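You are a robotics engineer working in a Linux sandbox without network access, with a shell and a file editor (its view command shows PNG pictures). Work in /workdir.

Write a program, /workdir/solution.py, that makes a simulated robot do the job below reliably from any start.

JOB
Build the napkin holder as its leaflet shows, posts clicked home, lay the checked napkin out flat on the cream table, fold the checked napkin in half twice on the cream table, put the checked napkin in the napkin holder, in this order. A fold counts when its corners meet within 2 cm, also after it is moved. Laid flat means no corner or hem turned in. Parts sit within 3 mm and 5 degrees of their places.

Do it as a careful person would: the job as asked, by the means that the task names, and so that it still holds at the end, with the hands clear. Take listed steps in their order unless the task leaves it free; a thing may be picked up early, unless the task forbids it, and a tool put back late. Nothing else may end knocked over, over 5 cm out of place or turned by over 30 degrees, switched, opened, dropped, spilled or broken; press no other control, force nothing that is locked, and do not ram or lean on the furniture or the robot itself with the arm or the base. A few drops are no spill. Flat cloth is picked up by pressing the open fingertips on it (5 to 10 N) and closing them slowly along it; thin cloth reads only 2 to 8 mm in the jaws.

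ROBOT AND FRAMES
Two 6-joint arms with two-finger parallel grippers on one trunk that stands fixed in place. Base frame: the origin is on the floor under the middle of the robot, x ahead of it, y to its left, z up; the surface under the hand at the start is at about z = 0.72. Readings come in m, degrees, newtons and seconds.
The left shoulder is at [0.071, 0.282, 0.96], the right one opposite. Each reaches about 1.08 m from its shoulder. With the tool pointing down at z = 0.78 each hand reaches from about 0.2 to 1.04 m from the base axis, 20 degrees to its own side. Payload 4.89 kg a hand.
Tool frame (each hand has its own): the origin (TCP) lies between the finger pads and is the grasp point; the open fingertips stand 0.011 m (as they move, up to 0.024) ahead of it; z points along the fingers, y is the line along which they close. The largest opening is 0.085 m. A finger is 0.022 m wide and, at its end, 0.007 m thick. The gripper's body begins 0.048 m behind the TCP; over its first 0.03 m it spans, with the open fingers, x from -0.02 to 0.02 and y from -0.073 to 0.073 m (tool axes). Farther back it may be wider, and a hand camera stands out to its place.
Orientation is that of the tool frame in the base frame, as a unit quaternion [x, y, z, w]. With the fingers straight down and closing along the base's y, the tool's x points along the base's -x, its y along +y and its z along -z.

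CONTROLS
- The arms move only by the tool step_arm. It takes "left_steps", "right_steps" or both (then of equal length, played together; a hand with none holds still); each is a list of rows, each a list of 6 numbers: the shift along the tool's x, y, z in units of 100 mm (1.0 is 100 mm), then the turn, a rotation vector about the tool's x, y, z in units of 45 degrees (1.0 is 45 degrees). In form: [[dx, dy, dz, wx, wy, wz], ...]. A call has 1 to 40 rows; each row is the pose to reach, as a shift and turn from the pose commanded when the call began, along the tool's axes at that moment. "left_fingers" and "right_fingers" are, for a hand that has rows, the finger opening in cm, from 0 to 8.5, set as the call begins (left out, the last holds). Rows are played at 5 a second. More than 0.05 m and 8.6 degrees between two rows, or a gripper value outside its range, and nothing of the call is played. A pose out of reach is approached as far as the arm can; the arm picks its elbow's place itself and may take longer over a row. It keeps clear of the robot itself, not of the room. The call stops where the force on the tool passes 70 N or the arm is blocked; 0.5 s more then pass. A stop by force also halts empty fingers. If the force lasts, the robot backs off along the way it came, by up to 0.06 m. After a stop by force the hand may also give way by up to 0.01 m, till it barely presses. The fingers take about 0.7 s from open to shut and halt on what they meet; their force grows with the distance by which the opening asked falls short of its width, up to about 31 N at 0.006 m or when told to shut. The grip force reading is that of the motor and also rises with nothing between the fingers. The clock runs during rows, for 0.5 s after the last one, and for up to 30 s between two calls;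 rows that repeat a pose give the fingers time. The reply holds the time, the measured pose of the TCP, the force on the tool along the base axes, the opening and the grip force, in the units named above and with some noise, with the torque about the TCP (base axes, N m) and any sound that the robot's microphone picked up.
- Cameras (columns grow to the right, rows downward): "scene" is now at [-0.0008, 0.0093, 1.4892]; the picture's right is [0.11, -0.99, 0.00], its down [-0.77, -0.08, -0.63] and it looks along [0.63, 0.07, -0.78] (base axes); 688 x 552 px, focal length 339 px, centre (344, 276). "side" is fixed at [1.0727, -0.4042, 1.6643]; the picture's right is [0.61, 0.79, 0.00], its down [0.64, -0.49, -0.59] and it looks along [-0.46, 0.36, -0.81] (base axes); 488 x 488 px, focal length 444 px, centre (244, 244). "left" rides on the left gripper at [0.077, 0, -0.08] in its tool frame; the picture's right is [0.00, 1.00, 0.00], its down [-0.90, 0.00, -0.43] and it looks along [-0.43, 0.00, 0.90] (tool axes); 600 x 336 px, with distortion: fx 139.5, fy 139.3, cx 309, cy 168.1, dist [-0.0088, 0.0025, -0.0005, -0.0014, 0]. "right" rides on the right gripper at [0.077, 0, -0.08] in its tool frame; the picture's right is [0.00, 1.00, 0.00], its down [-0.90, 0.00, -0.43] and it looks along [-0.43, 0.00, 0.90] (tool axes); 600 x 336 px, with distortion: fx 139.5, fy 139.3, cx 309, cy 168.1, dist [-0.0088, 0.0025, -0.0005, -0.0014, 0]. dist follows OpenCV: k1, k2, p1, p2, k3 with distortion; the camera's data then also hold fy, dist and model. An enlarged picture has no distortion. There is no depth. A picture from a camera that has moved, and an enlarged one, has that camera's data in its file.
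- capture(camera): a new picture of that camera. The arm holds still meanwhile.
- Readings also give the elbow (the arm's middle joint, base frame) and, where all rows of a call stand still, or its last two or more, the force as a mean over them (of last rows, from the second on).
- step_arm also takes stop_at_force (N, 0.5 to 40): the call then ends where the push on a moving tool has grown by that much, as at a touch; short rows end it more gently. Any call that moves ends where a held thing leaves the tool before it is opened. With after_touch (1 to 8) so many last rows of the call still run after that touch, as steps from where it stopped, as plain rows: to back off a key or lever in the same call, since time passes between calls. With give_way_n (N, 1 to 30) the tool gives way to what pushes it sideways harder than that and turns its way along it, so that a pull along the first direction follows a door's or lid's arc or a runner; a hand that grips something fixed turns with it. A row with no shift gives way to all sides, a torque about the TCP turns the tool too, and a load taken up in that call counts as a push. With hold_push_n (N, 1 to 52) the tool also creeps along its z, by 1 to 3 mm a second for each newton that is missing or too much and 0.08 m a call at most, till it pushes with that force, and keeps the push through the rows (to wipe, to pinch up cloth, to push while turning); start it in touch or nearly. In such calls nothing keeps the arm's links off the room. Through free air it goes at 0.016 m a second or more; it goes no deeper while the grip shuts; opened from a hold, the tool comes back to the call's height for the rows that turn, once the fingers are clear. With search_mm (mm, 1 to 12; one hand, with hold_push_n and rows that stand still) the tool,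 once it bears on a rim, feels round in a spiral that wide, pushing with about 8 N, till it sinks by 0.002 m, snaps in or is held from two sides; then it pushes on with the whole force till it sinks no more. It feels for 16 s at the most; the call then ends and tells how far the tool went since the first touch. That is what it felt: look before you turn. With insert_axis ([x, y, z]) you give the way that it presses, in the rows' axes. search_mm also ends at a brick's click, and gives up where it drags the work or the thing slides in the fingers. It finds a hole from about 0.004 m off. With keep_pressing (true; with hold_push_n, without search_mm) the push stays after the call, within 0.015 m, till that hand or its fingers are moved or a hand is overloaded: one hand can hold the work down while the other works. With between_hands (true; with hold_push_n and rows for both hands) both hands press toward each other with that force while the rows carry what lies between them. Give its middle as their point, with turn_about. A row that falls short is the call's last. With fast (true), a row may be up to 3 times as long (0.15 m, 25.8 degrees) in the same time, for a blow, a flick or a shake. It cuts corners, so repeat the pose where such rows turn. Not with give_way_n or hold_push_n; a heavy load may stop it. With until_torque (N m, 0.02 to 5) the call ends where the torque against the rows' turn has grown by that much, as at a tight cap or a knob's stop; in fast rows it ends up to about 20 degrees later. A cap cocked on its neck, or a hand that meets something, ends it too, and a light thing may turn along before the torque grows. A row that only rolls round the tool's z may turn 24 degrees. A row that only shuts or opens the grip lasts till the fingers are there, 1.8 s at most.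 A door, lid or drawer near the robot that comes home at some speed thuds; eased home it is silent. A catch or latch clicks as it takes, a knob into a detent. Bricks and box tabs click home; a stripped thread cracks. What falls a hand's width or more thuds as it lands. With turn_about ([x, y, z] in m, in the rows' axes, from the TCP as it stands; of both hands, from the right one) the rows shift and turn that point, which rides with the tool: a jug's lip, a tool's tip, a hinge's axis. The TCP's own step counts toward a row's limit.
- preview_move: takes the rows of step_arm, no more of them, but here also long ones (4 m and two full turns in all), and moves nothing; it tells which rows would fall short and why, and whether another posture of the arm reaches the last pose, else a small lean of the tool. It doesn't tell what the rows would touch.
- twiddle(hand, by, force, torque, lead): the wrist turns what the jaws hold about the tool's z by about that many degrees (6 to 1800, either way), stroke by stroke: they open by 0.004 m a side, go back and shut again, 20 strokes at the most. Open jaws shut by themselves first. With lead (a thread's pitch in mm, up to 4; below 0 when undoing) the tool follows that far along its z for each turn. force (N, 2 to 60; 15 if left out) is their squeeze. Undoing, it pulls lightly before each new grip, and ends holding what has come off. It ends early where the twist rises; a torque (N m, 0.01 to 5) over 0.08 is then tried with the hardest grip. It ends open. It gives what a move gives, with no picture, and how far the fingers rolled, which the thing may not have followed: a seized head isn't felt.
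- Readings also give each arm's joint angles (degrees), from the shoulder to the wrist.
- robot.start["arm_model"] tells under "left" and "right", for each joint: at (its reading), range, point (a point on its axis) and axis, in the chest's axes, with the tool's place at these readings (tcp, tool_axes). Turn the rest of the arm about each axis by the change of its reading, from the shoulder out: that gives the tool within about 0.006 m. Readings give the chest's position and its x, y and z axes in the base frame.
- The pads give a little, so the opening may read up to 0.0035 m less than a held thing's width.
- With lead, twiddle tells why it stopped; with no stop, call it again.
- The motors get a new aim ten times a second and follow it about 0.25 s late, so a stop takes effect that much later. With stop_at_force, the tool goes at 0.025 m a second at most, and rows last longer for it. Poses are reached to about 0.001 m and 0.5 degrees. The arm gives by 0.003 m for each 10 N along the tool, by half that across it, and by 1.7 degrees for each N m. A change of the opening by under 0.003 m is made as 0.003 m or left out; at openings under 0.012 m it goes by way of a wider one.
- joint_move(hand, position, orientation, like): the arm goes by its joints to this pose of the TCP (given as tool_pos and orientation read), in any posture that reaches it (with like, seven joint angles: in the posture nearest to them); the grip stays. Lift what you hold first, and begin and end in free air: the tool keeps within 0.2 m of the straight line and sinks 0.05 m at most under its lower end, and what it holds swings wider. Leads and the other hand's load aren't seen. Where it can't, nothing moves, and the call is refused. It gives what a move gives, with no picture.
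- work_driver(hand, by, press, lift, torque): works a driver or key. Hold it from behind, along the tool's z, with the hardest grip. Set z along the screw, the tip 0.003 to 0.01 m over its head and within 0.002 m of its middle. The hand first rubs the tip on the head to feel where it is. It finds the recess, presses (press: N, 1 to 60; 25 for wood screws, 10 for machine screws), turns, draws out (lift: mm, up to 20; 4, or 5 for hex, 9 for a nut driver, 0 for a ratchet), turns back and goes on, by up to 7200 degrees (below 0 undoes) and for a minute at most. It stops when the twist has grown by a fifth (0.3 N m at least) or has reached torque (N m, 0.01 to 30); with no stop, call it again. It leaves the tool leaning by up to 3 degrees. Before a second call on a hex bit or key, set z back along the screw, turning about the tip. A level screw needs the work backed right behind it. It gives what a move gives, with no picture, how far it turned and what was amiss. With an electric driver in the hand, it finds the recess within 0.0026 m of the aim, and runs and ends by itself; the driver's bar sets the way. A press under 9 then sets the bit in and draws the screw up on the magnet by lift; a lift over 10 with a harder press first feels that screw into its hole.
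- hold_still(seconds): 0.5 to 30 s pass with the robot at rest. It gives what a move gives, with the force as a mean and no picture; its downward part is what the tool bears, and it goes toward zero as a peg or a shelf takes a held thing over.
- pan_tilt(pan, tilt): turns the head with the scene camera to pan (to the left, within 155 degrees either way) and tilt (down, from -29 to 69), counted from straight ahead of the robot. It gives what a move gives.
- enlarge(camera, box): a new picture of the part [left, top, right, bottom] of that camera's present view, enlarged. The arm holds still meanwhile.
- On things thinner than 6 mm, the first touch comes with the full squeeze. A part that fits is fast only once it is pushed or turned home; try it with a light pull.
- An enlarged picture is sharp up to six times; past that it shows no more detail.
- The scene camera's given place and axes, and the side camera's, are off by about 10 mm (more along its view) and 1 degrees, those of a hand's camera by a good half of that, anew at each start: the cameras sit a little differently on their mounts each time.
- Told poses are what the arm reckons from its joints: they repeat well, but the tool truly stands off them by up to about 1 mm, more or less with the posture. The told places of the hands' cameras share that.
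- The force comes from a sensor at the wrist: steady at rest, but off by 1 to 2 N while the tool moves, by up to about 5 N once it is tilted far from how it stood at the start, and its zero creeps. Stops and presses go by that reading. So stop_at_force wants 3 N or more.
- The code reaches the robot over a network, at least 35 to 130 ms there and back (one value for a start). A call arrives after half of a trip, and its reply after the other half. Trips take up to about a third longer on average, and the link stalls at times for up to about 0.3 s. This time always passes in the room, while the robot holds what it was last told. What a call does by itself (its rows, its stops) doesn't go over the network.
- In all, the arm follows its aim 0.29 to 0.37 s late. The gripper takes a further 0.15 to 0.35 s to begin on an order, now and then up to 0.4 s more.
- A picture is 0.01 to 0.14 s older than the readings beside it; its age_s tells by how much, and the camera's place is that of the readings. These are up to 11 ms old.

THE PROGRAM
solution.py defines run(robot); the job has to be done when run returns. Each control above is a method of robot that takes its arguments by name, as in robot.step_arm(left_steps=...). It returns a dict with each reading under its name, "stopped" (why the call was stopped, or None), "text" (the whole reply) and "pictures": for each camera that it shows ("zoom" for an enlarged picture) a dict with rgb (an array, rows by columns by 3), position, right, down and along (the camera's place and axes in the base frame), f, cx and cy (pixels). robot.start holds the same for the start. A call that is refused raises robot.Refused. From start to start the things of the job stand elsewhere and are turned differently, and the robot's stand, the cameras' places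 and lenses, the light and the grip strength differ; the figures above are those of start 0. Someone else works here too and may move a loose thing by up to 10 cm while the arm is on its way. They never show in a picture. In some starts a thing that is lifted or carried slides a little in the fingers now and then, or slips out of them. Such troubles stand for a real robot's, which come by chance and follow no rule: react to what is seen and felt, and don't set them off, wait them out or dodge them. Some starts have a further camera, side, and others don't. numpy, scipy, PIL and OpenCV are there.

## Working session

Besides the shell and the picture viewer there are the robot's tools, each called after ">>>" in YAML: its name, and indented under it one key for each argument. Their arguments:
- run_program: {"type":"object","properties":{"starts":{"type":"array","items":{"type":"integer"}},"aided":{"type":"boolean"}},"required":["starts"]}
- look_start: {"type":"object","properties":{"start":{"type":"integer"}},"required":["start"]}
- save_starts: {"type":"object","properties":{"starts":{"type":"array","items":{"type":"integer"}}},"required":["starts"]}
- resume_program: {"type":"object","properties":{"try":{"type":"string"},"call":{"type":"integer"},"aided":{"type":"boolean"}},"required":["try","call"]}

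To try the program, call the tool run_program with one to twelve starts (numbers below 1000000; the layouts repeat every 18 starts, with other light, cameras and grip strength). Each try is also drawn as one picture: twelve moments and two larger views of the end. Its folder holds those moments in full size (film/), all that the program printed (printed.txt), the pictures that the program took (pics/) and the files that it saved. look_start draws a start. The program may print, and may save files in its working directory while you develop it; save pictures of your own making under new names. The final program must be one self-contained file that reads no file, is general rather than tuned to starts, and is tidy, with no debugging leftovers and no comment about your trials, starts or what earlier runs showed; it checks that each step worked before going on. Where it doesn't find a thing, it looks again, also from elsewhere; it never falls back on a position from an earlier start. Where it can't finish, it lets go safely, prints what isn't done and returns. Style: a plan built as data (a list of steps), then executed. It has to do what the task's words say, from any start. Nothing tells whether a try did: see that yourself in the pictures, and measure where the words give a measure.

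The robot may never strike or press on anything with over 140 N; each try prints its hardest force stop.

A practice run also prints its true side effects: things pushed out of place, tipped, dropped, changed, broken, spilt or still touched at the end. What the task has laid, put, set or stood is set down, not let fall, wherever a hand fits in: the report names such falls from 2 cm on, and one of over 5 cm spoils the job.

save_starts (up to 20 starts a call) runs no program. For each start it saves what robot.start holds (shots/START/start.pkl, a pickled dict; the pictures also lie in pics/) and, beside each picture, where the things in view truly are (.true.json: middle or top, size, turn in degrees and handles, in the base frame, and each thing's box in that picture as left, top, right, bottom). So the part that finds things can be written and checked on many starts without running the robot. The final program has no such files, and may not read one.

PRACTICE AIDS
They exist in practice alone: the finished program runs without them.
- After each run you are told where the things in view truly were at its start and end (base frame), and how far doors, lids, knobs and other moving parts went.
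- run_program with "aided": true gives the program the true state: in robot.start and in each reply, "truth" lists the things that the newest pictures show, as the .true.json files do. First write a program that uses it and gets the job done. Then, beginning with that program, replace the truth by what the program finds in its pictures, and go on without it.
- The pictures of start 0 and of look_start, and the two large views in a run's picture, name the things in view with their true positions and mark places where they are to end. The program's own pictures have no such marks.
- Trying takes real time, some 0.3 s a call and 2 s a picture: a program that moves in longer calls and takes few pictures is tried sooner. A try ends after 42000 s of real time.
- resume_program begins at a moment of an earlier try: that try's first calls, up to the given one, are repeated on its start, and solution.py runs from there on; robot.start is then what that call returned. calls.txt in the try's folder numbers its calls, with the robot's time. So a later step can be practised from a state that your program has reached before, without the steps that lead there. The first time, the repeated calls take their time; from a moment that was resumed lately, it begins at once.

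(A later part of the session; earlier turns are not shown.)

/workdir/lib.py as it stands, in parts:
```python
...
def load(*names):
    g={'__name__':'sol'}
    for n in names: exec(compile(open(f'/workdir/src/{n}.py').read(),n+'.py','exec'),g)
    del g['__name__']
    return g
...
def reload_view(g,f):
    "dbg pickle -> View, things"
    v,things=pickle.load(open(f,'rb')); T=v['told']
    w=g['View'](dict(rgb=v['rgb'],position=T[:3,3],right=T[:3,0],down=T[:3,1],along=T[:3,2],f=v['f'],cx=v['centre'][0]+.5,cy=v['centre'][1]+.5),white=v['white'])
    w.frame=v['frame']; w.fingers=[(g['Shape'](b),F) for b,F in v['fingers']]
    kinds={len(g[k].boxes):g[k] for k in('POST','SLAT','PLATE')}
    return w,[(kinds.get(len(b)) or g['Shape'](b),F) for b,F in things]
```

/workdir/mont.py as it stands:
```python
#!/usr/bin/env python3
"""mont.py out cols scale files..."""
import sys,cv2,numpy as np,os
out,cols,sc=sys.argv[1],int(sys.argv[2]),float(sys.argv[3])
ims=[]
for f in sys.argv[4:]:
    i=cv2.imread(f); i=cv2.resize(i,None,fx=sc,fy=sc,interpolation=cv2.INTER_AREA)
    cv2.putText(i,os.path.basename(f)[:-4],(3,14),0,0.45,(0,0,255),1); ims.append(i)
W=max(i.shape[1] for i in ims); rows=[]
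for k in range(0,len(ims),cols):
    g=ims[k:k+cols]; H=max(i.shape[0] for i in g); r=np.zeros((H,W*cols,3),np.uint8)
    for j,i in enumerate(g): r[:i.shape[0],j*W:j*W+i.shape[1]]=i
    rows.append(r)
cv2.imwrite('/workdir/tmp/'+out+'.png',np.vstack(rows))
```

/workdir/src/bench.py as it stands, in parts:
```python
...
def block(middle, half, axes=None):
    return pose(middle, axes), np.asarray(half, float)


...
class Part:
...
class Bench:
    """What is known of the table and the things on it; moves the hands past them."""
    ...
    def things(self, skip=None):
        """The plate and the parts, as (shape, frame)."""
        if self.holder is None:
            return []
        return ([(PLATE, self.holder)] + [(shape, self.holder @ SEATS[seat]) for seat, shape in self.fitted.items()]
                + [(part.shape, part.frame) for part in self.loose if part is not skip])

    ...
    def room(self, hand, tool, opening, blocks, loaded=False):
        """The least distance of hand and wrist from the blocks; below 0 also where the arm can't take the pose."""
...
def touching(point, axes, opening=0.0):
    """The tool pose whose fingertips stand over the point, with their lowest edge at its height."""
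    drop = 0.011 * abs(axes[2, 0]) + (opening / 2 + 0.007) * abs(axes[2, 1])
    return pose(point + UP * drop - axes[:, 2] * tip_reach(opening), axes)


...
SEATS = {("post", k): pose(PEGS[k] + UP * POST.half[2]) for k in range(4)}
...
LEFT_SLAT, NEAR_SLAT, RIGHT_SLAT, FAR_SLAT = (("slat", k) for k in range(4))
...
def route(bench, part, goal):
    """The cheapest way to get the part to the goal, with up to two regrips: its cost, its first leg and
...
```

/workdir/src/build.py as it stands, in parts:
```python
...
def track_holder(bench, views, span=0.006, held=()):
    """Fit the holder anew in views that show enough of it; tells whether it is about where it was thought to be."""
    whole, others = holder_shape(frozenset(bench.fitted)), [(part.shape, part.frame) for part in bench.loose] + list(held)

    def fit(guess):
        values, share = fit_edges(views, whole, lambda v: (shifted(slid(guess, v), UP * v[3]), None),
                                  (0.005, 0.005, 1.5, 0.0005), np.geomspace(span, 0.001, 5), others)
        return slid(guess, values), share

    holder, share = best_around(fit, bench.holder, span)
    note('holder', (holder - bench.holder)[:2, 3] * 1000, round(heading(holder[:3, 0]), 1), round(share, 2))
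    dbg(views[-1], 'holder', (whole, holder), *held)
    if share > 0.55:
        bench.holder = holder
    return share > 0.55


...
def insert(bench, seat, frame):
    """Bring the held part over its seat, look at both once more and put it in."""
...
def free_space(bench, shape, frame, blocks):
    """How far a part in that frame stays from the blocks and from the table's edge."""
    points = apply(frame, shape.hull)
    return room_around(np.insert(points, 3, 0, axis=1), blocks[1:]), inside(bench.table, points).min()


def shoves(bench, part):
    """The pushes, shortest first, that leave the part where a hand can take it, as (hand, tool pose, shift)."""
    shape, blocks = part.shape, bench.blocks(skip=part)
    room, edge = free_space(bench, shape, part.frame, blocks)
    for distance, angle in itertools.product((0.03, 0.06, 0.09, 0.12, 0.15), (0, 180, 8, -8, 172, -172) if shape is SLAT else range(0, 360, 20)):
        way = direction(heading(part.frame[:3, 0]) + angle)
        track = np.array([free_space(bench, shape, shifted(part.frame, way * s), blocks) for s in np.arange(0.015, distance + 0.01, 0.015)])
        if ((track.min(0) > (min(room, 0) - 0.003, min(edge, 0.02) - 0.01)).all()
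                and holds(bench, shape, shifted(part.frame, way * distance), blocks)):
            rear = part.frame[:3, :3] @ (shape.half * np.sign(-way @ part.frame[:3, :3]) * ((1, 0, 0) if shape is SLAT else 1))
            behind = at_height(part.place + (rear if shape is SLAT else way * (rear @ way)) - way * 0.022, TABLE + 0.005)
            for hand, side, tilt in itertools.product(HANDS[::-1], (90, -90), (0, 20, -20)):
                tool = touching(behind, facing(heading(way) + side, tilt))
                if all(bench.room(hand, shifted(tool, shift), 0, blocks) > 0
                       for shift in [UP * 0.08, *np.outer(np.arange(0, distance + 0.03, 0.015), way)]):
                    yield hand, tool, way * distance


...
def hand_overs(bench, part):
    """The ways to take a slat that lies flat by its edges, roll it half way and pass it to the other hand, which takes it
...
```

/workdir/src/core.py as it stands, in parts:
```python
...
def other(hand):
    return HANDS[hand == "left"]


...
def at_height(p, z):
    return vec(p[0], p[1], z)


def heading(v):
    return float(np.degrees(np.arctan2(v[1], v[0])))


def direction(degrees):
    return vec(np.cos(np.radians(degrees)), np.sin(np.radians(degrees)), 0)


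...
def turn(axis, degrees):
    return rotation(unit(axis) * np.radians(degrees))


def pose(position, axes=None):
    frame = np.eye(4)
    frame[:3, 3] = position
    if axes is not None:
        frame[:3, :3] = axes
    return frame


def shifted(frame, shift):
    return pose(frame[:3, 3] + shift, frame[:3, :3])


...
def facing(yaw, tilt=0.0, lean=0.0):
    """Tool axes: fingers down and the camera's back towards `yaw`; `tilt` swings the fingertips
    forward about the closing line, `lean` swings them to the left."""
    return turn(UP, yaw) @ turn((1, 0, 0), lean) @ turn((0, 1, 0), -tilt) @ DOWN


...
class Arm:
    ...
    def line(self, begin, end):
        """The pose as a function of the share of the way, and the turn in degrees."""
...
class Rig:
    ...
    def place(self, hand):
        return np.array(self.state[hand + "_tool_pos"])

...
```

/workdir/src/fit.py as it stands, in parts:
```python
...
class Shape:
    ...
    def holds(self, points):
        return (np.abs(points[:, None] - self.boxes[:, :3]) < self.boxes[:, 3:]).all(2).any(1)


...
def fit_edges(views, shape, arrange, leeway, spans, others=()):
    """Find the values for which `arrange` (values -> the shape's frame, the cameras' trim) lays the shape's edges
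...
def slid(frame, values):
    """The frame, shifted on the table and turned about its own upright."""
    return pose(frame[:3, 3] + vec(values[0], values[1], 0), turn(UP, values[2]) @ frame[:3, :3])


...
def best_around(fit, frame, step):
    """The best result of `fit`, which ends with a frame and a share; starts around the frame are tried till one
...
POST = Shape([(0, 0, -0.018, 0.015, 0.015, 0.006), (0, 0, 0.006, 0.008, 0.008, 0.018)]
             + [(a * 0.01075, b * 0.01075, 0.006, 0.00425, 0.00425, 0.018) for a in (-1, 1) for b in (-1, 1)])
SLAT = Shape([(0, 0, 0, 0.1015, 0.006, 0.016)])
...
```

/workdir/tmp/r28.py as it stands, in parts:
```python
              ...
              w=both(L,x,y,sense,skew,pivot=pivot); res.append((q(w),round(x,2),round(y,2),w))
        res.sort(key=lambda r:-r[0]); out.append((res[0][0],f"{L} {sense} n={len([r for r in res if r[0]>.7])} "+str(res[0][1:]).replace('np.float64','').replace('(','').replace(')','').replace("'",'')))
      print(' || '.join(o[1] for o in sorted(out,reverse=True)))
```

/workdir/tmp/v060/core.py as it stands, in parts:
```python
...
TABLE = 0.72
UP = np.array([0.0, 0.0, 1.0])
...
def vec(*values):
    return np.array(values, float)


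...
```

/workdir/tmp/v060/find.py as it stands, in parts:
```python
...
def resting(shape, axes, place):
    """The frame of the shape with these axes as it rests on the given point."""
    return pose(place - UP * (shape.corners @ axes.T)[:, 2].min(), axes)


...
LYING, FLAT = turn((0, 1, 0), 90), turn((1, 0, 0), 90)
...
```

```bash
cd /workdir; cat > tmp/ho.py <<'EOF'
"hand-over / shove planner on recorded states"
import sys; sys.path.insert(0,'/workdir')
import types,time,pickle,re,glob
from lib import *
import numpy as np
G=load('core','eye','fit','find','outline','bench','build'); G['note']=lambda *a:None; G['dbg']=lambda *a:None; globals().update(G)
def bench_of(run):
    b=Bench(types.SimpleNamespace(start=pickle.load(open('shots/0/start.pkl','rb'))))
    f=sorted(glob.glob(f'runs/{run}/d*_stock.pkl'))[-1]; v,things=reload_view(G,f)
    log=open(f'runs/{run}/log.txt').read(); m=re.search(r'>> table (.*?)heap',log,re.S)
    b.table=np.array(re.findall(r'-?\d+\.\d*',m[1]),float).reshape(4,3)
    h=re.search(r'heap \(array\(\[(.*?)\]\), array\(\[(.*?)\]',log)
    if h: b.heap=block(eval(h[1]),eval(h[2]))
    b.holder=things[0][1]
    for s,F in things[1:]:
        seat=[k for k in SEATS if np.allclose(b.holder@SEATS[k],F,atol=1e-6)]
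        if seat: b.fitted[seat[0]]=s
        else: b.loose.append(Part(s,F))
    b.back=b.holder[0,3]+.147
    return b,v
if __name__=='__main__':
  for run in sys.argv[1:]:
    b,v=bench_of(run); print(run,'holder',b.holder[:2,3].round(3),len(b.fitted))
    for p in b.loose:
        flat=p.shape is SLAT and abs(p.frame[2,1])>.7
        blocks=b.blocks(skip=p); t=time.time(); hs=holds(b,p.shape,p.frame,blocks)
        if not flat and hs: continue
        print('  ', 'slat' if p.shape is SLAT else 'post',p.place.round(3),round(heading(p.frame[:3,0])),'flat' if flat else '',len(hs),np.round(free_space(b,p.shape,p.frame,blocks),3))
        if flat:
            w=next(hand_overs(b,p),None); print('      hand over',w and (w[0][0],w[2][:3,3].round(2),w[4][:3,3].round(2),w[5][:3,3].round(2),round(heading(w[5][:3,0]))),round(time.time()-t,1))
            if w: continue
        t=time.time(); w=next(shoves(b,p),None); print('      shove',w and (w[0],w[1][:3,3].round(3),w[2].round(3)),round(time.time()-t,1))
EOF
python3 tmp/ho.py 060_start76 060_start79 060_start80 058_start38 059_start60 058_start50
```

```text
060_start76 holder [ 0.59  -0.354] 7
   slat [ 0.605 -0.511  0.726] 1 flat 0 [0.011 0.169]
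      hand over None 0.0
      shove None 0.3
060_start79 holder [ 0.44  -0.104] 6
   slat [ 0.208 -0.119  0.726] 96 flat 0 [ 0.001 -0.004]
      hand over None 0.0
      shove None 0.4
   slat [ 0.254 -0.108  0.726] 99 flat 24 [0.012 0.038]
      hand over ('right', array([0.36, 0.08, 0.81]), array([0.4 , 0.1 , 0.81]), array([ 0.27, -0.04,  0.74]), 90) 0.3
060_start80 holder [ 0.688 -0.056] 7
   slat [ 0.474 -0.062  0.726] 94 flat 30 [0.063 0.023]
      hand over ('right', array([ 0.59, -0.02,  0.88]), array([0.55, 0.  , 0.88]), array([ 0.52, -0.06,  0.74]), 90) 0.3
058_start38 holder [0.738 0.044] 7
   slat [0.595 0.051 0.726] 90 flat 0 [ 0.    -0.006]
      hand over None 0.0
      shove ('right', array([ 0.595, -0.073,  0.749]), array([-0.  ,  0.09,  0.  ])) 0.3
059_start60 holder [ 0.641 -0.104] 7
   slat [ 0.665 -0.343  0.726] 178 flat 19 [0.018 0.178]
      hand over ('right', array([0.59, 0.08, 0.81]), array([0.55, 0.1 , 0.81]), array([ 0.47, -0.1 ,  0.74]), 90) 0.3
058_start50 holder [ 0.588 -0.455] 3
   post [ 0.543 -0.696  0.735] 9  0 [0.001 0.181]
      shove ('right', array([ 0.588, -0.689,  0.749]), array([-0.089, -0.014,  0.   ])) 0.2
```

```bash
cd /workdir; ./mont.py out 3 0.55 runs/060_start76/d058_stock.jpg $(ls runs/060_start79/d*_stock.jpg | tail -1) $(ls runs/058_start38/d*_stock.jpg | tail -1) $(ls runs/060_start80/d*_stock.jpg | tail -1) $(ls runs/059_start60/d*_stock.jpg | tail -1) $(ls runs/058_start50/d*_stock.jpg | tail -1)
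```

```text
(no output)
```

View /workdir/tmp/out.png

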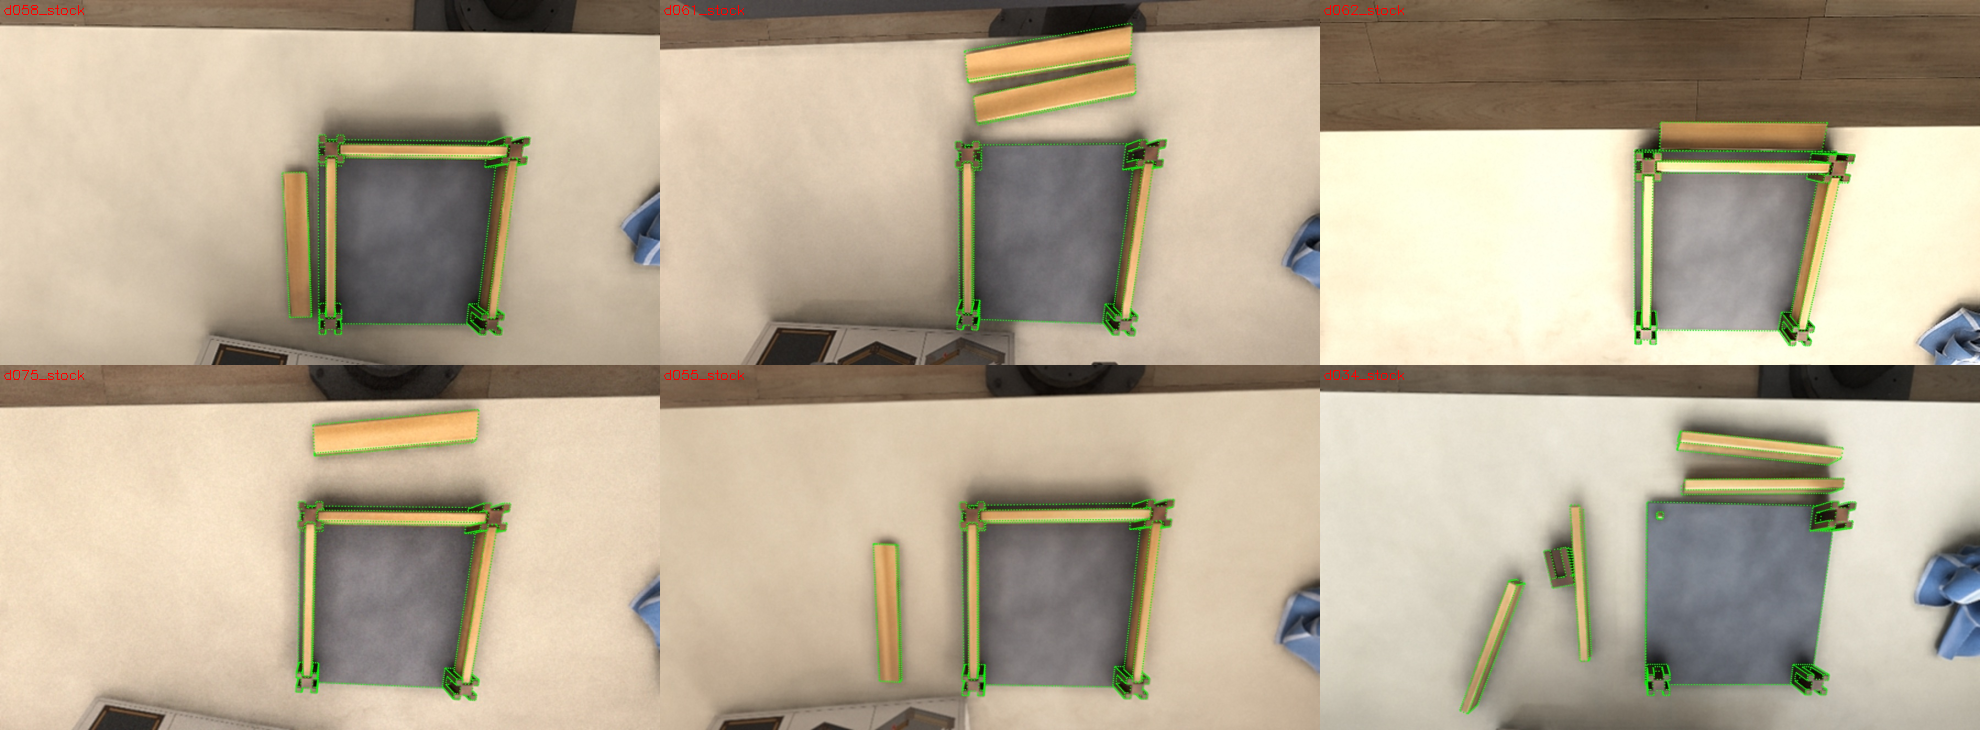

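```bash
cd /workdir; sed -i 's/itertools.product(HANDS\[::-1\], (90, -90), (0, 20, -20))/itertools.product(HANDS[::-1], (90, -90, 0, 180), (0, 20, -20))/' src/build.py; python3 tmp/ho.py 060_start76 060_start79
cat > tmp/ho2.py <<'EOF'
"flat slats at random places in all layouts: is there a recovery?"
import sys; sys.path.insert(0,'/workdir/tmp'); sys.path.insert(0,'/workdir')
from ho import *
BASES={0:(.67,.046),1:(.79,.045),2:(.84,.045),4:(.59,-.355),6:(.64,-.105),7:(.44,-.105),9:(.49,.145),10:(.84,-.305),13:(.89,.045),14:(.59,-.455),16:(.54,-.005)}
rng=np.random.default_rng(0)
for n,(x,y) in BASES.items():
    b=Bench(types.SimpleNamespace(start=pickle.load(open('shots/0/start.pkl','rb')))); B=vec(x,y,TABLE)
    b.holder=pose(B+UP*.012); b.back=x+.147; b.table=np.array([B+vec(x,y,0) for x,y in((-.245,-1.2),(.32,-1.2),(.32,.66),(-.245,.66))]); b.heap=block(B+(0,.4,0),(.07,.1,.07))
    b.fitted={k:(POST if k[0]=='post' else SLAT) for k in SEATS if k[0]=='post' or k in(LEFT_SLAT,RIGHT_SLAT)}
    out=[];T=0
    for k,(dx,dy,yaw) in enumerate([(-.17,0,90),(-.21,-.05,95),(0,-.16,0),(-.02,-.24,10),(-.05,-.33,-20),(0,0,20),(0,0,80),(0,.17,0),(-.15,-.22,60)]):
        z=.012 if abs(dx)+abs(dy)<.01 else 0
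        p=Part(SLAT,resting(SLAT,turn(UP,yaw)@FLAT,B+(dx,dy,z))); b.loose=[p]; t=time.time(); s=''
        for _ in range(2):
            w=next(hand_overs(b,p),None)
            if w:
                s+='H'+w[0][0][0]
                taker=other(w[0][0]); q=Part(SLAT,w[5]); b.loose=[q]
                s+='' if route(b,q,b.holder@SEATS[NEAR_SLAT])[0]<99 else '!'
                break
            w=next(shoves(b,p),None)
            if not w: s+='-'; break
            s+='s'; p.frame=shifted(p.frame,w[2])
        out.append(s); T=max(T,time.time()-t)
    print(n,(x,y),out,round(T,1),flush=True)
EOF
timeout 570 python3 tmp/ho2.py
```

```text
060_start76 holder [ 0.59  -0.354] 7
   slat [ 0.605 -0.511  0.726] 1 flat 0 [0.011 0.169]
      hand over None 0.0
      shove None 0.3
060_start79 holder [ 0.44  -0.104] 6
   slat [ 0.208 -0.119  0.726] 96 flat 0 [ 0.001 -0.004]
      hand over None 0.0
      shove None 0.3
   slat [ 0.254 -0.108  0.726] 99 flat 24 [0.012 0.038]
      hand over ('right', array([0.36, 0.08, 0.81]), array([0.4 , 0.1 , 0.81]), array([ 0.27, -0.04,  0.74]), 90) 0.3
0 (0.67, 0.046) ['Hr', 'Hr', 'sHr', 'Hr', 'Hr', 'Hr', 'Hr', 'sHr', 'Hr'] 0.6
1 (0.79, 0.045) ['Hr', 'Hr', 'sHr', 'Hr', 'Hr', 'Hr', 'Hr', 'sHl', 'Hr'] 0.7
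2 (0.84, 0.045) ['Hr', 'Hr', 'sHr', 'Hr', 'Hr', 'Hr', 'Hr', 'sHl', 'Hr'] 0.6
4 (0.59, -0.355) ['Hr', 'Hr', 'sHr', 'Hr', 'Hr', 'Hr', 'Hr', 'sHr', 'Hr'] 0.5
6 (0.64, -0.105) ['Hr', 'Hr', 'sHr', 'Hr', 'Hr', 'Hr', 'Hr', 'sHr', 'Hr'] 0.7
7 (0.44, -0.105) ['Hr', 'sHl', 'sHr', 'Hr', 'Hr', 'Hr', 'Hr', 'sHr', 'Hr'] 0.9
9 (0.49, 0.145) ['Hr', 'Hr', 'sHr', 'Hr', 'Hr', 'Hr', 'Hr', 'sHr', 'Hr'] 0.7
10 (0.84, -0.305) ['Hr', 'Hr', 'sHr', 'Hr', 'Hr', 'Hr', 'Hr', 'sHr', 'Hr'] 0.4
13 (0.89, 0.045) ['Hr', 'Hr', '-', 'Hr', 'Hr', 'Hr', 'Hr', 'sHl', 'Hr'] 0.5
14 (0.59, -0.455) ['Hr', 'Hr', 'sHr', 'Hr', 'Hr', 'Hr', 'Hr', 'sHr', 'Hr'] 0.5
16 (0.54, -0.005) ['Hr', 'Hr', 'sHr', 'Hr', 'Hr', 'Hr', 'Hr', 'sHr', 'Hr'] 0.8
```

```bash
cd /workdir; cat > tmp/ho3.py <<'EOF'
import sys; sys.path.insert(0,'/workdir/tmp'); sys.path.insert(0,'/workdir')
from ho import *
b,v=bench_of('060_start76'); p=b.loose[0]; blocks=b.blocks(skip=p)
print(p.frame.round(3), b.back)
for ang in (0,180,172,-172):
  for d in (.03,.06,.09,.12,.15):
    way=direction(heading(p.frame[:3,0])+ang); f=shifted(p.frame,way*d)
    print(ang,d,way.round(2),np.round(free_space(b,SLAT,f,blocks),3),len(holds(b,SLAT,f,blocks)))
way=direction(heading(p.frame[:3,0])+180)
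rear = p.frame[:3, :3] @ (SLAT.half * np.sign(-way @ p.frame[:3, :3]) * (1, 0, 0))
behind = at_height(p.place + rear - way * 0.022, TABLE + 0.005)
for side,tilt in itertools.product((90,-90,0,180),(0,20,-20)):
    tool=touching(behind,facing(heading(way)+side,tilt))
    print(side,tilt,[round(b.room('right',shifted(tool,s),0,blocks),3) for s in [UP*.08,0*UP,way*.03,way*.06]])
EOF
python3 tmp/ho3.py
```

```text
[[ 1.    -0.     0.025  0.605]
 [ 0.025  0.    -1.    -0.511]
 [ 0.     1.     0.     0.726]
 [ 0.     0.     0.     1.   ]] 0.7369165991753874
0 0.03 [1.   0.03 0.  ] [-0.     0.168] 0
0 0.06 [1.   0.03 0.  ] [-0.026  0.138] 0
0 0.09 [1.   0.03 0.  ] [-0.052  0.108] 0
0 0.12 [1.   0.03 0.  ] [-0.078  0.078] 0
0 0.15 [1.   0.03 0.  ] [-0.104  0.048] 0
180 0.03 [-1.   -0.03  0.  ] [0.012 0.139] 0
180 0.06 [-1.   -0.03  0.  ] [0.013 0.109] 0
180 0.09 [-1.   -0.03  0.  ] [0.014 0.079] 2
180 0.12 [-1.   -0.03  0.  ] [0.014 0.049] 8
180 0.15 [-1.   -0.03  0.  ] [0.015 0.019] 12
172 0.03 [-0.99  0.11  0.  ] [0.008 0.139] 0
172 0.06 [-0.99  0.11  0.  ] [0.004 0.109] 0
172 0.09 [-0.99  0.11  0.  ] [0.001 0.079] 0
172 0.12 [-0.99  0.11  0.  ] [0.    0.049] 6
172 0.15 [-0.99  0.11  0.  ] [0.   0.02] 10
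-172 0.03 [-0.99 -0.16  0.  ] [0.016 0.139] 0
-172 0.06 [-0.99 -0.16  0.  ] [0.021 0.109] 0
-172 0.09 [-0.99 -0.16  0.  ] [0.026 0.08 ] 11
-172 0.12 [-0.99 -0.16  0.  ] [0.031 0.05 ] 10
-172 0.15 [-0.99 -0.16  0.  ] [0.036 0.021] 15
90 0 [0.031, -0.009, 0.005, 0.005]
90 20 [0.03, -0.01, -0.005, -0.004]
90 -20 [0.029, -0.011, 0.005, 0.005]
-90 0 [0.031, -0.009, 0.005, 0.005]
-90 20 [0.029, -0.011, 0.005, 0.005]
-90 -20 [0.03, -0.01, -0.005, -0.004]
0 0 [0.008, -0.032, -0.006, 0.005]
0 20 [-0.038, -0.078, -0.052, -0.026]
0 -20 [0.035, -0.003, -0.001, 0.005]
180 0 [0.035, 0.001, -0.002, 0.005]
180 20 [0.035, -0.003, -0.001, 0.005]
180 -20 [0.02, -0.017, -0.003, -0.002]
```

```bash
cd /workdir; python3 - <<'EOF'
s=open('src/build.py').read()
s=s.replace("and holds(bench, shape, shifted(part.frame, way * distance), blocks)):","and len(holds(bench, shape, shifted(part.frame, way * distance), blocks)) > 3):")
s=s.replace("if all(bench.room(hand, shifted(tool, shift), 0, blocks) > 0\n","if all(bench.room(hand, shifted(tool, shift), 0, blocks) > -0.003\n")
open('src/build.py','w').write(s)
EOF
python3 tmp/ho.py 060_start76 058_start38 058_start50
cat > tmp/hf.py <<'EOF'
import sys; sys.path.insert(0,'/workdir/tmp'); sys.path.insert(0,'/workdir')
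from ho import *
for f in ['060_start74/d028','060_start80/d028','060_start80/d040','060_start83/d027','058_start44/d019','058_start40/d047']:
    v,things=reload_view(G,f'runs/{f}_holder.pkl'); whole,F=things[0]
    log=open(f'runs/{f[:-5]}/log.txt').read().split('\n'); i=next(i for i,l in enumerate(log) if f'pic {int(f[-3:])} holder' in l); line=log[i-1]
    d=np.array(line.split('[')[1].split(']')[0].split(),float)/1000; guess=shifted(F,-vec(*d,0)); t=time.time()
    def fit(g):
        values,share=fit_edges([v],whole,lambda x:(shifted(slid(g,x),UP*x[3]),None),(0.005,0.005,1.5,0.0005),np.geomspace(.006,.001,5),things[1:]); return slid(g,values),share
    H,s=best_around(fit,guess,.006); print(f,line,'->',((H-guess)[:2,3]*1000).round(1),round(s,2),round(time.time()-t,1))
EOF
python3 tmp/hf.py
```

```text
060_start76 holder [ 0.59  -0.354] 7
   slat [ 0.605 -0.511  0.726] 1 flat 0 [0.011 0.169]
      hand over None 0.0
      shove ('right', array([ 0.721, -0.508,  0.751]), array([-0.12 , -0.003,  0.   ])) 0.2
058_start38 holder [0.738 0.044] 7
   slat [0.595 0.051 0.726] 90 flat 0 [ 0.    -0.006]
      hand over None 0.0
      shove ('right', array([ 0.595, -0.073,  0.749]), array([-0.  ,  0.09,  0.  ])) 0.3
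058_start50 holder [ 0.588 -0.455] 3
   post [ 0.543 -0.696  0.735] 9  0 [0.001 0.181]
      shove ('right', array([ 0.588, -0.689,  0.749]), array([-0.089, -0.014,  0.   ])) 0.3
060_start74/d028    >> holder [0.5444 0.2043] 0.1 0.68 -> [-5.8  0.2] 0.8 0.1
060_start80/d028    >> holder [ 0.1992 -0.753 ] 0.0 0.44 -> [ 6.4 -0. ] 0.8 0.1
060_start80/d040    >> holder [ 1.4941 -0.3895] -0.5 0.41 -> [-5.4 -0.3] 0.81 0.1
060_start83/d027    >> holder [-0.4022  1.815 ] 0.8 0.54 -> [-0.4  1.8] 0.54 0.2
058_start44/d019    >> holder [0.2428 1.3487] -0.3 0.49 -> [-0.8 -2.5] 0.52 0.2
058_start40/d047    >> holder [-1.0035 -1.4402] 0.8 0.47 -> [-5.1 -1.5] 0.72 0.3
```

```bash
cd /workdir; ./mont.py out 2 1.3 runs/060_start83/d027_holder.jpg runs/058_start44/d019_holder.jpg; grep ">> " runs/060_start83/log.txt | grep -A12 "pic 27 " | head -14; grep ">> " runs/058_start44/log.txt | grep -A6 "pic 19 "
```

```text
   >> pic 27 holder
   >> TROUBLE the holder is no longer where it was
   >> holder [2.6375 0.205 ] 0.6 0.85
   >> pic 28 holder
   >> pic 29 stock
   >> pic 30 stock
   >> pic 31 stock
   >> stock 2 [[0.619, -0.311, 0.736], [0.842, -0.555, 0.736], [0.845, -0.386, 0.736], [0.704, -0.531, 0.735], [0.693, -0.428, 0.735], [0.656, -0.176, 0.736]]
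   >> STEP click the near left post home 206
   >> leg ('post', 1) 1.6 True right [(45, -56), (45, 1)]
   >> sight [0.87, 0.88, 0.68]
   >> pic 32 pick
   >> pick right 2.5 0.7
   >> pic 19 holder
   >> TROUBLE the holder is no longer where it was
   >> holder [-1.5607 -1.0226] -1.2 0.91
   >> pic 20 holder
   >> pic 21 stock
   >> stock 0 [[0.672, -0.224, 0.736], [0.729, -0.264, 0.736], [0.493, -0.065, 0.736], [0.535, -0.066, 0.736], [0.812, -0.308, 0.735], [0.595, -0.312, 0.735]]
   >> STEP click the near left post home 247
```

View /workdir/tmp/out.png

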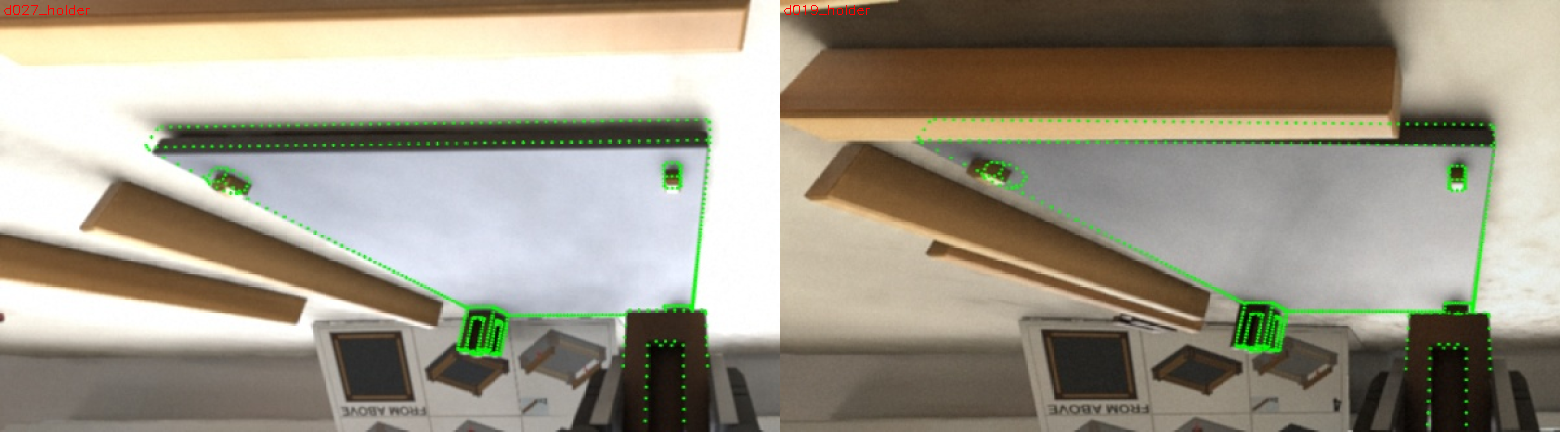

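```bash
cd /workdir; sed -i 's/if share > 0.55:\n        bench.holder = holder//' src/build.py; python3 - <<'EOF'
s=open('src/build.py').read()
s=s.replace("""    if share > 0.55:
        bench.holder = holder
    return share > 0.55""","""    if share > 0.5:
        bench.holder = holder
    return share > 0.5""")
open('src/build.py','w').write(s)
EOF
for n in 72 73 75 77 78 81 82 83; do echo "== $n"; grep ">> " runs/060_start$n/log.txt | grep -E "VARIANT|cloth|plan|TROUBLE|pinch|STEP (lay|fold|put)" | sed -e 's/   >> //' -e 's/np.float64//g' | sed -n '/STEP lay/,$p' | cut -c1-150 | sed -e 's/ open=.*d=/ d=/' | awk '/^cloth/{print "   ",$2,$4,$5,$6,$(NF-3),$(NF-2),$(NF-1),$NF; next} /^plan/{print $2,$5,$6,$7,$8,$9,$10,$11,$12,$13,$14,$15,$16;next} /^pinch/{next} {print}' ; done 2>&1 | head -220
```

```text
== 72
STEP lay the napkin out flat 508
    57 a=0.244 box=0.210x0.163 d=[134, z=[1, 5, 27, 1]
cone None bite 0.05 spin -22 way -90 run 0.09 [0.642 0.0458] 
    58 a=0.381 box=0.399x0.168 d=[212, z=[1, 1, 1, 1]
tri None bite 0.05 spin 8 way 0 run 0.09 [0.642 0.0458] 
    59 a=0.516 box=0.442x0.225 d=[233, z=[1, 2, 1, 1]
sq apex left bite 0.05 spin -46 way 180 run 0.05 [0.602 0.0458]
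    60 a=0.736 box=0.330x0.291 gap=0.079 z=[6, 1, 6, -12]
sq None bite 0.05 spin -6 way 0 run 0.09 [0.602 0.0458] 
    61 a=0.809 box=0.342x0.316 gap=0.058 z=[6, 1, 1, 1]
    62 a=0.853 box=0.336x0.334 gap=0.057 z=[6, 1, 3, 1]
sq flip None bite 0.05 spin 2 way 90 run 0.09 [0.602 0.0458]
    63 a=0.848 box=0.337x0.291 gap=0.061 z=[6, 15, 6, 6]
    64 a=0.882 box=0.336x0.297 gap=0.052 z=[1, 12, 3, 7]
sq flip None bite 0.05 spin -5 way 90 run 0.09 [0.602 0.0458]
    65 a=0.777 box=0.330x0.272 gap=0.059 z=[4, 1, 0, 8]
sq None bite 0.05 spin -2 way -90 run 0.09 [0.642 0.0458] 
    66 a=0.848 box=0.332x0.287 gap=0.049 z=[7, 3, 1, 1]
    67 a=0.886 box=0.340x0.300 gap=0.039 z=[4, 1, 1, 1]
sq flip None bite 0.05 spin 0 way -90 run 0.09 [0.642 0.0458]
    68 a=0.710 box=0.306x0.274 gap=0.083 z=[6, 20, 9, 1]
sq None bite 0.05 spin 0 way 90 run 0.09 [0.602 0.1158] 
    69 a=0.925 box=0.334x0.329 gap=0.021 z=[1, 25, 1, 7]
    70 a=0.966 box=0.338x0.335 gap=0.012 z=[1, 20, 1, 7]
    71 a=1.004 box=0.339x0.334 gap=0.005 z=[1, 14, 1, 7]
STEP fold the napkin in half 2335
0.81 way 90 lean 35 [0.642 0.0458]      
    72 a=0.491 box=0.338x0.163 d=[11, z=[1, 1, 2, 9]
STEP fold the napkin in half again 2488
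0.84 way 0 lean 35 [0.642 0.0458]      
    73 a=0.255 box=0.172x0.171 d=[31, z=[7, 1, 1, 7]
STEP put the napkin in the holder 2651
0.13 way 0          
    75 a=0.270 box=0.189x0.174 d=[28, z=[17, 24, 25, 30]
== 73
STEP lay the napkin out flat 590
    58 a=0.242 box=0.213x0.182 d=[124, z=[1, 1, 25, 2]
cone None bite 0.05 spin 137 way -90 run 0.09 [0.7284 0.029 ]
    59 a=0.465 box=0.404x0.201 d=[118, z=[1, 2, 1, 16]
tri None bite 0.05 spin 0 way 0 run 0.09 [0.7284 0.029 ]
    60 a=0.492 box=0.453x0.241 d=[328, z=[2, 11, 6, 15]
sq apex left bite 0.04 spin -47 way 180 run 0.01 [0.7284 0.029
    61 a=0.439 box=0.336x0.248 d=[248, z=[2, 10, 8, 19]
sq apex left bite 0.04 spin 0 way 180 run 0.01 [0.7284 0.029
    62 a=0.415 box=0.316x0.253 d=[240, z=[4, 5, 14, 16]
sq apex left bite 0.04 spin -1 way 180 run 0.01 [0.7284 0.029
    63 a=0.415 box=0.335x0.265 d=[258, z=[11, 5, 20, 20]
cone None bite 0.05 spin -115 way -90 run 0.09 [0.7284 0.029 ]
    64 a=0.451 box=0.423x0.187 d=[319, z=[8, 4, 1, 11]
tri None bite 0.05 spin -12 way 0 run 0.09 [0.7284 0.029 ]
    65 a=0.485 box=0.448x0.194 d=[244, z=[1, 1, 10, 11]
tri None bite 0.05 spin -1 way 0 run 0.09 [0.7284 0.029 ]
    66 a=0.492 box=0.327x0.324 d=[308, z=[1, 1, 1, 6]
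sq apex right bite 0.04 spin 46 way 180 run 0.01 [0.7284 0.029
    67 a=0.814 box=0.327x0.312 gap=0.056 z=[1, 10, 1, 8]
    68 a=0.838 box=0.329x0.325 gap=0.048 z=[1, 6, 7, 4]
sq flip None bite 0.04 spin -3 way -90 run 0.09 [0.7284 0.029
TROUBLE the cloth has slipped from the fingers
TROUBLE the napkin does not show on the table
STEP lay the napkin out flat 2684
TROUBLE the napkin does not show on the table
== 75
STEP lay the napkin out flat 539
    59 a=0.210 box=0.200x0.176 d=[140, z=[1, 7, 11, 1]
cone None bite 0.05 spin -18 way 90 run 0.09 [0.6299 0.1294] 
    60 a=0.390 box=0.411x0.160 d=[102, z=[1, 4, 1, 1]
tri None bite 0.05 spin -4 way 0 run 0.09 [0.6299 0.0594] 
    61 a=0.533 box=0.331x0.331 d=[328, z=[4, 1, 1, 1]
sq apex right bite 0.05 spin -44 way 90 run 0.09 [0.6299 0.1294]
    62 a=0.904 box=0.336x0.328 gap=0.033 z=[6, 9, 1, 1]
    63 a=0.949 box=0.338x0.333 gap=0.024 z=[3, 2, 1, 1]
    64 a=0.931 box=0.332x0.328 gap=0.026 z=[4, 2, 1, 4]
sq None bite 0.05 spin -96 way 90 run 0.09 [0.6299 0.1294] 
    65 a=0.826 box=0.311x0.309 gap=0.037 z=[6, 1, 1, 1]
    66 a=0.861 box=0.328x0.314 gap=0.032 z=[8, 1, 1, 1]
sq None bite 0.05 spin 2 way -90 run 0.09 [0.6299 0.0594] 
    67 a=0.891 box=0.324x0.315 gap=0.030 z=[1, 1, 1, 1]
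    68 a=0.926 box=0.335x0.313 gap=0.026 z=[1, 1, 1, 4]
    69 a=0.936 box=0.334x0.316 gap=0.025 z=[1, 1, 1, 1]
sq None bite 0.05 spin -87 way 90 run 0.09 [0.6299 0.1294] 
    70 a=0.889 box=0.338x0.305 gap=0.029 z=[1, 12, 1, 1]
    71 a=0.911 box=0.338x0.309 gap=0.030 z=[1, 3, 1, 1]
sq None bite 0.05 spin -4 way 90 run 0.05 [0.6299 0.0594] 
    72 a=0.882 box=0.340x0.310 gap=0.034 z=[1, 14, 1, 1]
    73 a=0.908 box=0.335x0.313 gap=0.033 z=[1, 2, 1, 1]
sq None bite 0.05 spin -84 way 90 run 0.05 [0.6299 0.0594] 
TROUBLE the hands did not get there: stopped in row 15 (right hand): the held thing left the tool; the commanded pose is now the measured one
    74 a=0.165 box=0.176x0.136 d=[91, z=[1, 22, 31, 8]
cone None bite 0.05 spin -58 way -90 run 0.09 [0.6299 0.0594] 
    75 a=0.495 box=0.342x0.245 d=[289, z=[14, 0, 3, 16]
sq apex left bite 0.05 spin -71 way -90 run 0.09 [0.6299 0.0594]
    76 a=0.629 box=0.323x0.257 gap=0.093 z=[11, 2, 5, 20]
sq None bite 0.05 spin -4 way 90 run 0.09 [0.6299 0.0594] 
    77 a=0.844 box=0.328x0.312 gap=0.037 z=[16, 12, 1, 1]
    78 a=0.979 box=0.337x0.333 gap=0.016 z=[14, 13, 12, 1]
    79 a=0.996 box=0.337x0.334 gap=0.017 z=[13, 8, 12, 1]
    80 a=0.990 box=0.336x0.333 gap=0.011 z=[11, 8, 9, 1]
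== 77
STEP lay the napkin out flat 524
    58 a=0.193 box=0.224x0.122 d=[134, z=[18, 2, 41, 1]
cone None bite 0.05 spin 115 way -90 run 0.09 [0.6804 0.0237] 
    59 a=0.355 box=0.402x0.147 d=[123, z=[1, 4, 3, 1]
tri None bite 0.05 spin -1 way 0 run 0.09 [0.6804 0.0237] 
    60 a=0.468 box=0.453x0.224 d=[311, z=[1, 13, 2, 1]
sq apex right bite 0.04 spin -50 way 90 run 0.09 [0.6804 0.1637]
    61 a=0.942 box=0.334x0.332 gap=0.028 z=[1, 2, 1, 11]
    62 a=0.939 box=0.332x0.330 gap=0.031 z=[1, 1, 1, 11]
sq None bite 0.04 spin 1 way 0 run 0.09 [0.6804 0.0237] 
    63 a=0.960 box=0.338x0.325 gap=0.017 z=[4, 1, 8, 11]
    64 a=0.955 box=0.338x0.325 gap=0.014 z=[1, 1, 4, 11]
sq None bite 0.04 spin 0 way 0 run 0.09 [0.6804 0.0237] 
TROUBLE the fingers did not catch the cloth
    65 a=0.978 box=0.338x0.334 gap=0.012 z=[8, 1, 9, 10]
STEP fold the napkin in half 1471
0.95 way -90 lean 35 [0.6804 0.0237]      
    66 a=0.527 box=0.354x0.178 d=[43, z=[1, 11, 9, 1]
STEP fold the napkin in half again 1587
0.6 way 0 lean 35 [0.6804 0.0237]      
    67 a=0.281 box=0.189x0.186 d=[51, z=[1, 6, 12, 1]
STEP put the napkin in the holder 1734
0.13 way -1          
    69 a=0.287 box=0.189x0.187 d=[23, z=[13, 13, 13, 14]
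== 78
STEP lay the napkin out flat 481
    57 a=0.230 box=0.204x0.170 d=[131, z=[1, 1, 18, 1]
cone None bite 0.05 spin -43 way 90 run 0.09 [0.6251 0.1308] 
    58 a=0.482 box=0.378x0.217 d=[166, z=[1, 14, 1, 1]
tri None bite 0.05 spin -7 way 0 run 0.09 [0.5851 0.0608] 
    59 a=0.452 box=0.439x0.224 d=[316, z=[1, 8, 3, 12]
sq apex left bite 0.05 spin -40 way 180 run 0.09 [0.6251 0.0608]
    60 a=0.424 box=0.421x0.214 d=[295, z=[8, 1, 19, 18]
sq apex left bite 0.05 spin -2 way 180 run 0.09 [0.6251 0.0608]
    61 a=0.367 box=0.297x0.243 d=[284, z=[10, 1, 20, 3]
cone None bite 0.05 spin 14 way 90 run 0.09 [0.6251 0.1308] 
    62 a=0.349 box=0.386x0.147 d=[217, z=[1, 1, 3, 1]
cone None bite 0.05 spin -28 way -90 run 0.09 [0.6251 0.0608] 
    63 a=0.407 box=0.416x0.161 d=[235, z=[3, 11, 11, 1]
tri None bite 0.05 spin 13 way 180 run 0.09 [0.5851 0.0608] 
    64 a=0.468 box=0.441x0.233 d=[316, z=[1, 12, 7, 1]
sq apex left bite 0.05 spin 44 way 0 run 0.09 [0.6251 0.0608]
    65 a=0.462 box=0.316x0.312 d=[291, z=[5, 10, 13, 1]
sq apex left bite 0.05 spin 0 way 0 run 0.09 [0.6251 0.0608]
    66 a=0.427 box=0.429x0.207 d=[275, z=[11, 7, 15, 1]
sq apex left bite 0.05 spin -5 way 0 run 0.09 [0.6251 0.0608]
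    67 a=0.385 box=0.301x0.266 d=[272, z=[6, 7, 8, 1]
cone None bite 0.05 spin -39 way 90 run 0.09 [0.6251 0.1308] 
    68 a=0.444 box=0.411x0.181 d=[193, z=[1, 2, 1, 1]
cone None bite 0.05 spin 37 way -90 run 0.09 [0.6251 0.0608] 
    69 a=0.512 box=0.405x0.206 d=[235, z=[2, 1, 4, 1]
tri None bite 0.05 spin -11 way 0 run 0.09 [0.5851 0.0608] 
    70 a=0.465 box=0.318x0.298 d=[287, z=[9, 1, 1, 18]
sq apex right bite 0.05 spin 39 way 180 run 0.09 [0.6251 0.0608]
    71 a=0.727 box=0.313x0.297 gap=0.052 z=[7, 1, 1, 21]
== 81
STEP lay the napkin out flat 506
    58 a=0.169 box=0.195x0.127 d=[123, z=[11, 4, 19, 1]
cone None bite 0.05 spin -22 way 90 run 0.09 [0.4751 0.2103] 
    59 a=0.357 box=0.397x0.140 d=[70, z=[3, 3, 1, 1]
tri None bite 0.05 spin -4 way 0 run 0.09 [0.4351 0.1403] 
    60 a=0.493 box=0.406x0.226 d=[174, z=[1, 5, 1, 1]
sq apex right bite 0.05 spin -37 way 90 run 0.05 [0.4351 0.0703]
    61 a=0.677 box=0.337x0.260 gap=0.114 z=[1, 1, 10, 1]
sq None bite 0.05 spin 90 way -90 run 0.09 [0.4351 0.0703] 
    62 a=0.942 box=0.334x0.330 gap=0.039 z=[1, 7, 11, 3]
    63 a=0.982 box=0.334x0.334 gap=0.035 z=[2, 1, 3, 3]
    64 a=0.997 box=0.335x0.334 gap=0.028 z=[2, 2, 3, 3]
    65 a=0.998 box=0.336x0.335 gap=0.028 z=[2, 2, 3, 3]
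cone None bite 0.05 spin -37 way 90 run 0.09 [0.4751 0.2103] 
    66 a=0.461 box=0.402x0.169 d=[145, z=[1, 1, 1, 5]
tri None bite 0.05 spin 6 way 0 run 0.09 [0.4351 0.1403] 
    67 a=0.469 box=0.328x0.296 d=[267, z=[1, 12, 7, 8]
sq apex right bite 0.05 spin 40 way 180 run 0.01 [0.4351 0.0703]
    68 a=0.438 box=0.306x0.278 d=[236, z=[1, 11, 15, 6]
sq apex right bite 0.05 spin 91 way -90 run 0.09 [0.4351 0.0703]
    69 a=0.422 box=0.317x0.284 d=[254, z=[8, 9, 29, 6]
cone None bite 0.05 spin 27 way 90 run 0.09 [0.4751 0.2103] 
    70 a=0.341 box=0.359x0.153 d=[195, z=[1, 13, 1, 4]
cone None bite 0.05 spin 19 way -90 run 0.09 [0.4751 0.1403] 
    71 a=0.354 box=0.347x0.158 d=[67, z=[2, 1, 1, 1]
cone None bite 0.05 spin -33 way 90 run 0.09 [0.4751 0.2103] 
    72 a=0.490 box=0.336x0.219 d=[184, z=[1, 9, 1, 21]
tri None bite 0.05 spin 7 way 0 run 0.09 [0.4351 0.1403] 
TROUBLE the cloth has slipped from the fingers
    73 a=0.335 box=0.352x0.166 d=[247, z=[7, 23, 1, -49]
    74 a=0.348 box=0.343x0.172 d=[247, z=[7, 23, 1, -49]
cone None bite 0.05 spin 75 way -90 run 0.09 [0.4751 0.1403] 
    75 a=0.371 box=0.361x0.170 d=[128, z=[1, 14, 1, 9]
tri None bite 0.05 spin 3 way 0 run 0.09 [0.4351 0.1403] 
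    76 a=0.511 box=0.333x0.294 d=[258, z=[6, 3, 1, 10]
sq apex left bite 0.05 spin 51 way -90 run 0.09 [0.4351 0.0703]
    77 a=0.780 box=0.324x0.315 gap=0.064 z=[1, 3, 1, 8]
sq None bite 0.05 spin 5 way -90 run 0.09 [0.4351 0.0703] 
    78 a=0.830 box=0.327x0.311 gap=0.047 z=[5, 3, 2, 11]
    79 a=0.909 box=0.336x0.320 gap=0.032 z=[2, 3, 1, 7]
    80 a=0.919 box=0.337x0.318 gap=0.034 z=[2, 3, 1, 9]
== 82
STEP lay the napkin out flat 780
    59 a=0.173 box=0.219x0.108 d=[128, z=[15, 2, 45, 1]
cone None bite 0.05 spin 115 way -90 run 0.09 [0.7635 0.0091] 
    60 a=0.332 box=0.355x0.153 d=[113, z=[1, 1, 22, 2]
cone None bite 0.05 spin -2 way 90 run 0.09 [0.7635 0.0791] 
    61 a=0.462 box=0.413x0.207 d=[263, z=[2, 1, 1, 2]
tri None bite 0.05 spin 2 way 0 run 0.09 [0.7635 0.0091] 
    62 a=0.465 box=0.446x0.234 d=[319, z=[1, 15, 5, 14]
sq flip apex right bite 0.04 spin 47 way 0 run 0.09 [0.7635
    63 a=0.107 box=0.159x0.132 d=[210, z=[61, 1, 1, 1]
    64 a=0.171 box=0.232x0.148 d=[210, z=[61, 1, 1, 1]
cone None bite 0.05 spin -30 way 90 run 0.09 [0.7635 0.0791] 
    65 a=0.431 box=0.405x0.194 d=[199, z=[1, 1, 2, 1]
tri None bite 0.05 spin -6 way 0 run 0.09 [0.7635 0.0091] 
    66 a=0.477 box=0.446x0.227 d=[271, z=[1, 3, 4, 12]
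cone None bite 0.05 spin 89 way -90 run 0.09 [0.7635 0.0091] 
    67 a=0.228 box=0.252x0.157 d=[139, z=[5, 1, 7, 1]
cone None bite 0.05 spin 49 way 90 run 0.09 [0.7635 0.0791] 
    68 a=0.219 box=0.253x0.142 d=[150, z=[4, 13, 5, 22]
    69 a=0.214 box=0.253x0.141 d=[150, z=[4, 13, 5, 22]
cone None bite 0.05 spin -41 way -90 run 0.09 [0.7635 0.0091] 
    70 a=0.340 box=0.424x0.129 d=[123, z=[12, 13, 5, 1]
tri None bite 0.05 spin 7 way 0 run 0.09 [0.7635 0.0091] 
```

```bash
cd /workdir; ./mont.py out 6 0.58 runs/060_start72/c0{57,58,59,60,61,62,63,64,65,66,67,68,69,70,71,72,73,75}.jpg runs/060_start81/c0{60,61,62,63,65}.jpg runs/060_start77/c065.jpg
```

```text
(no output)
```

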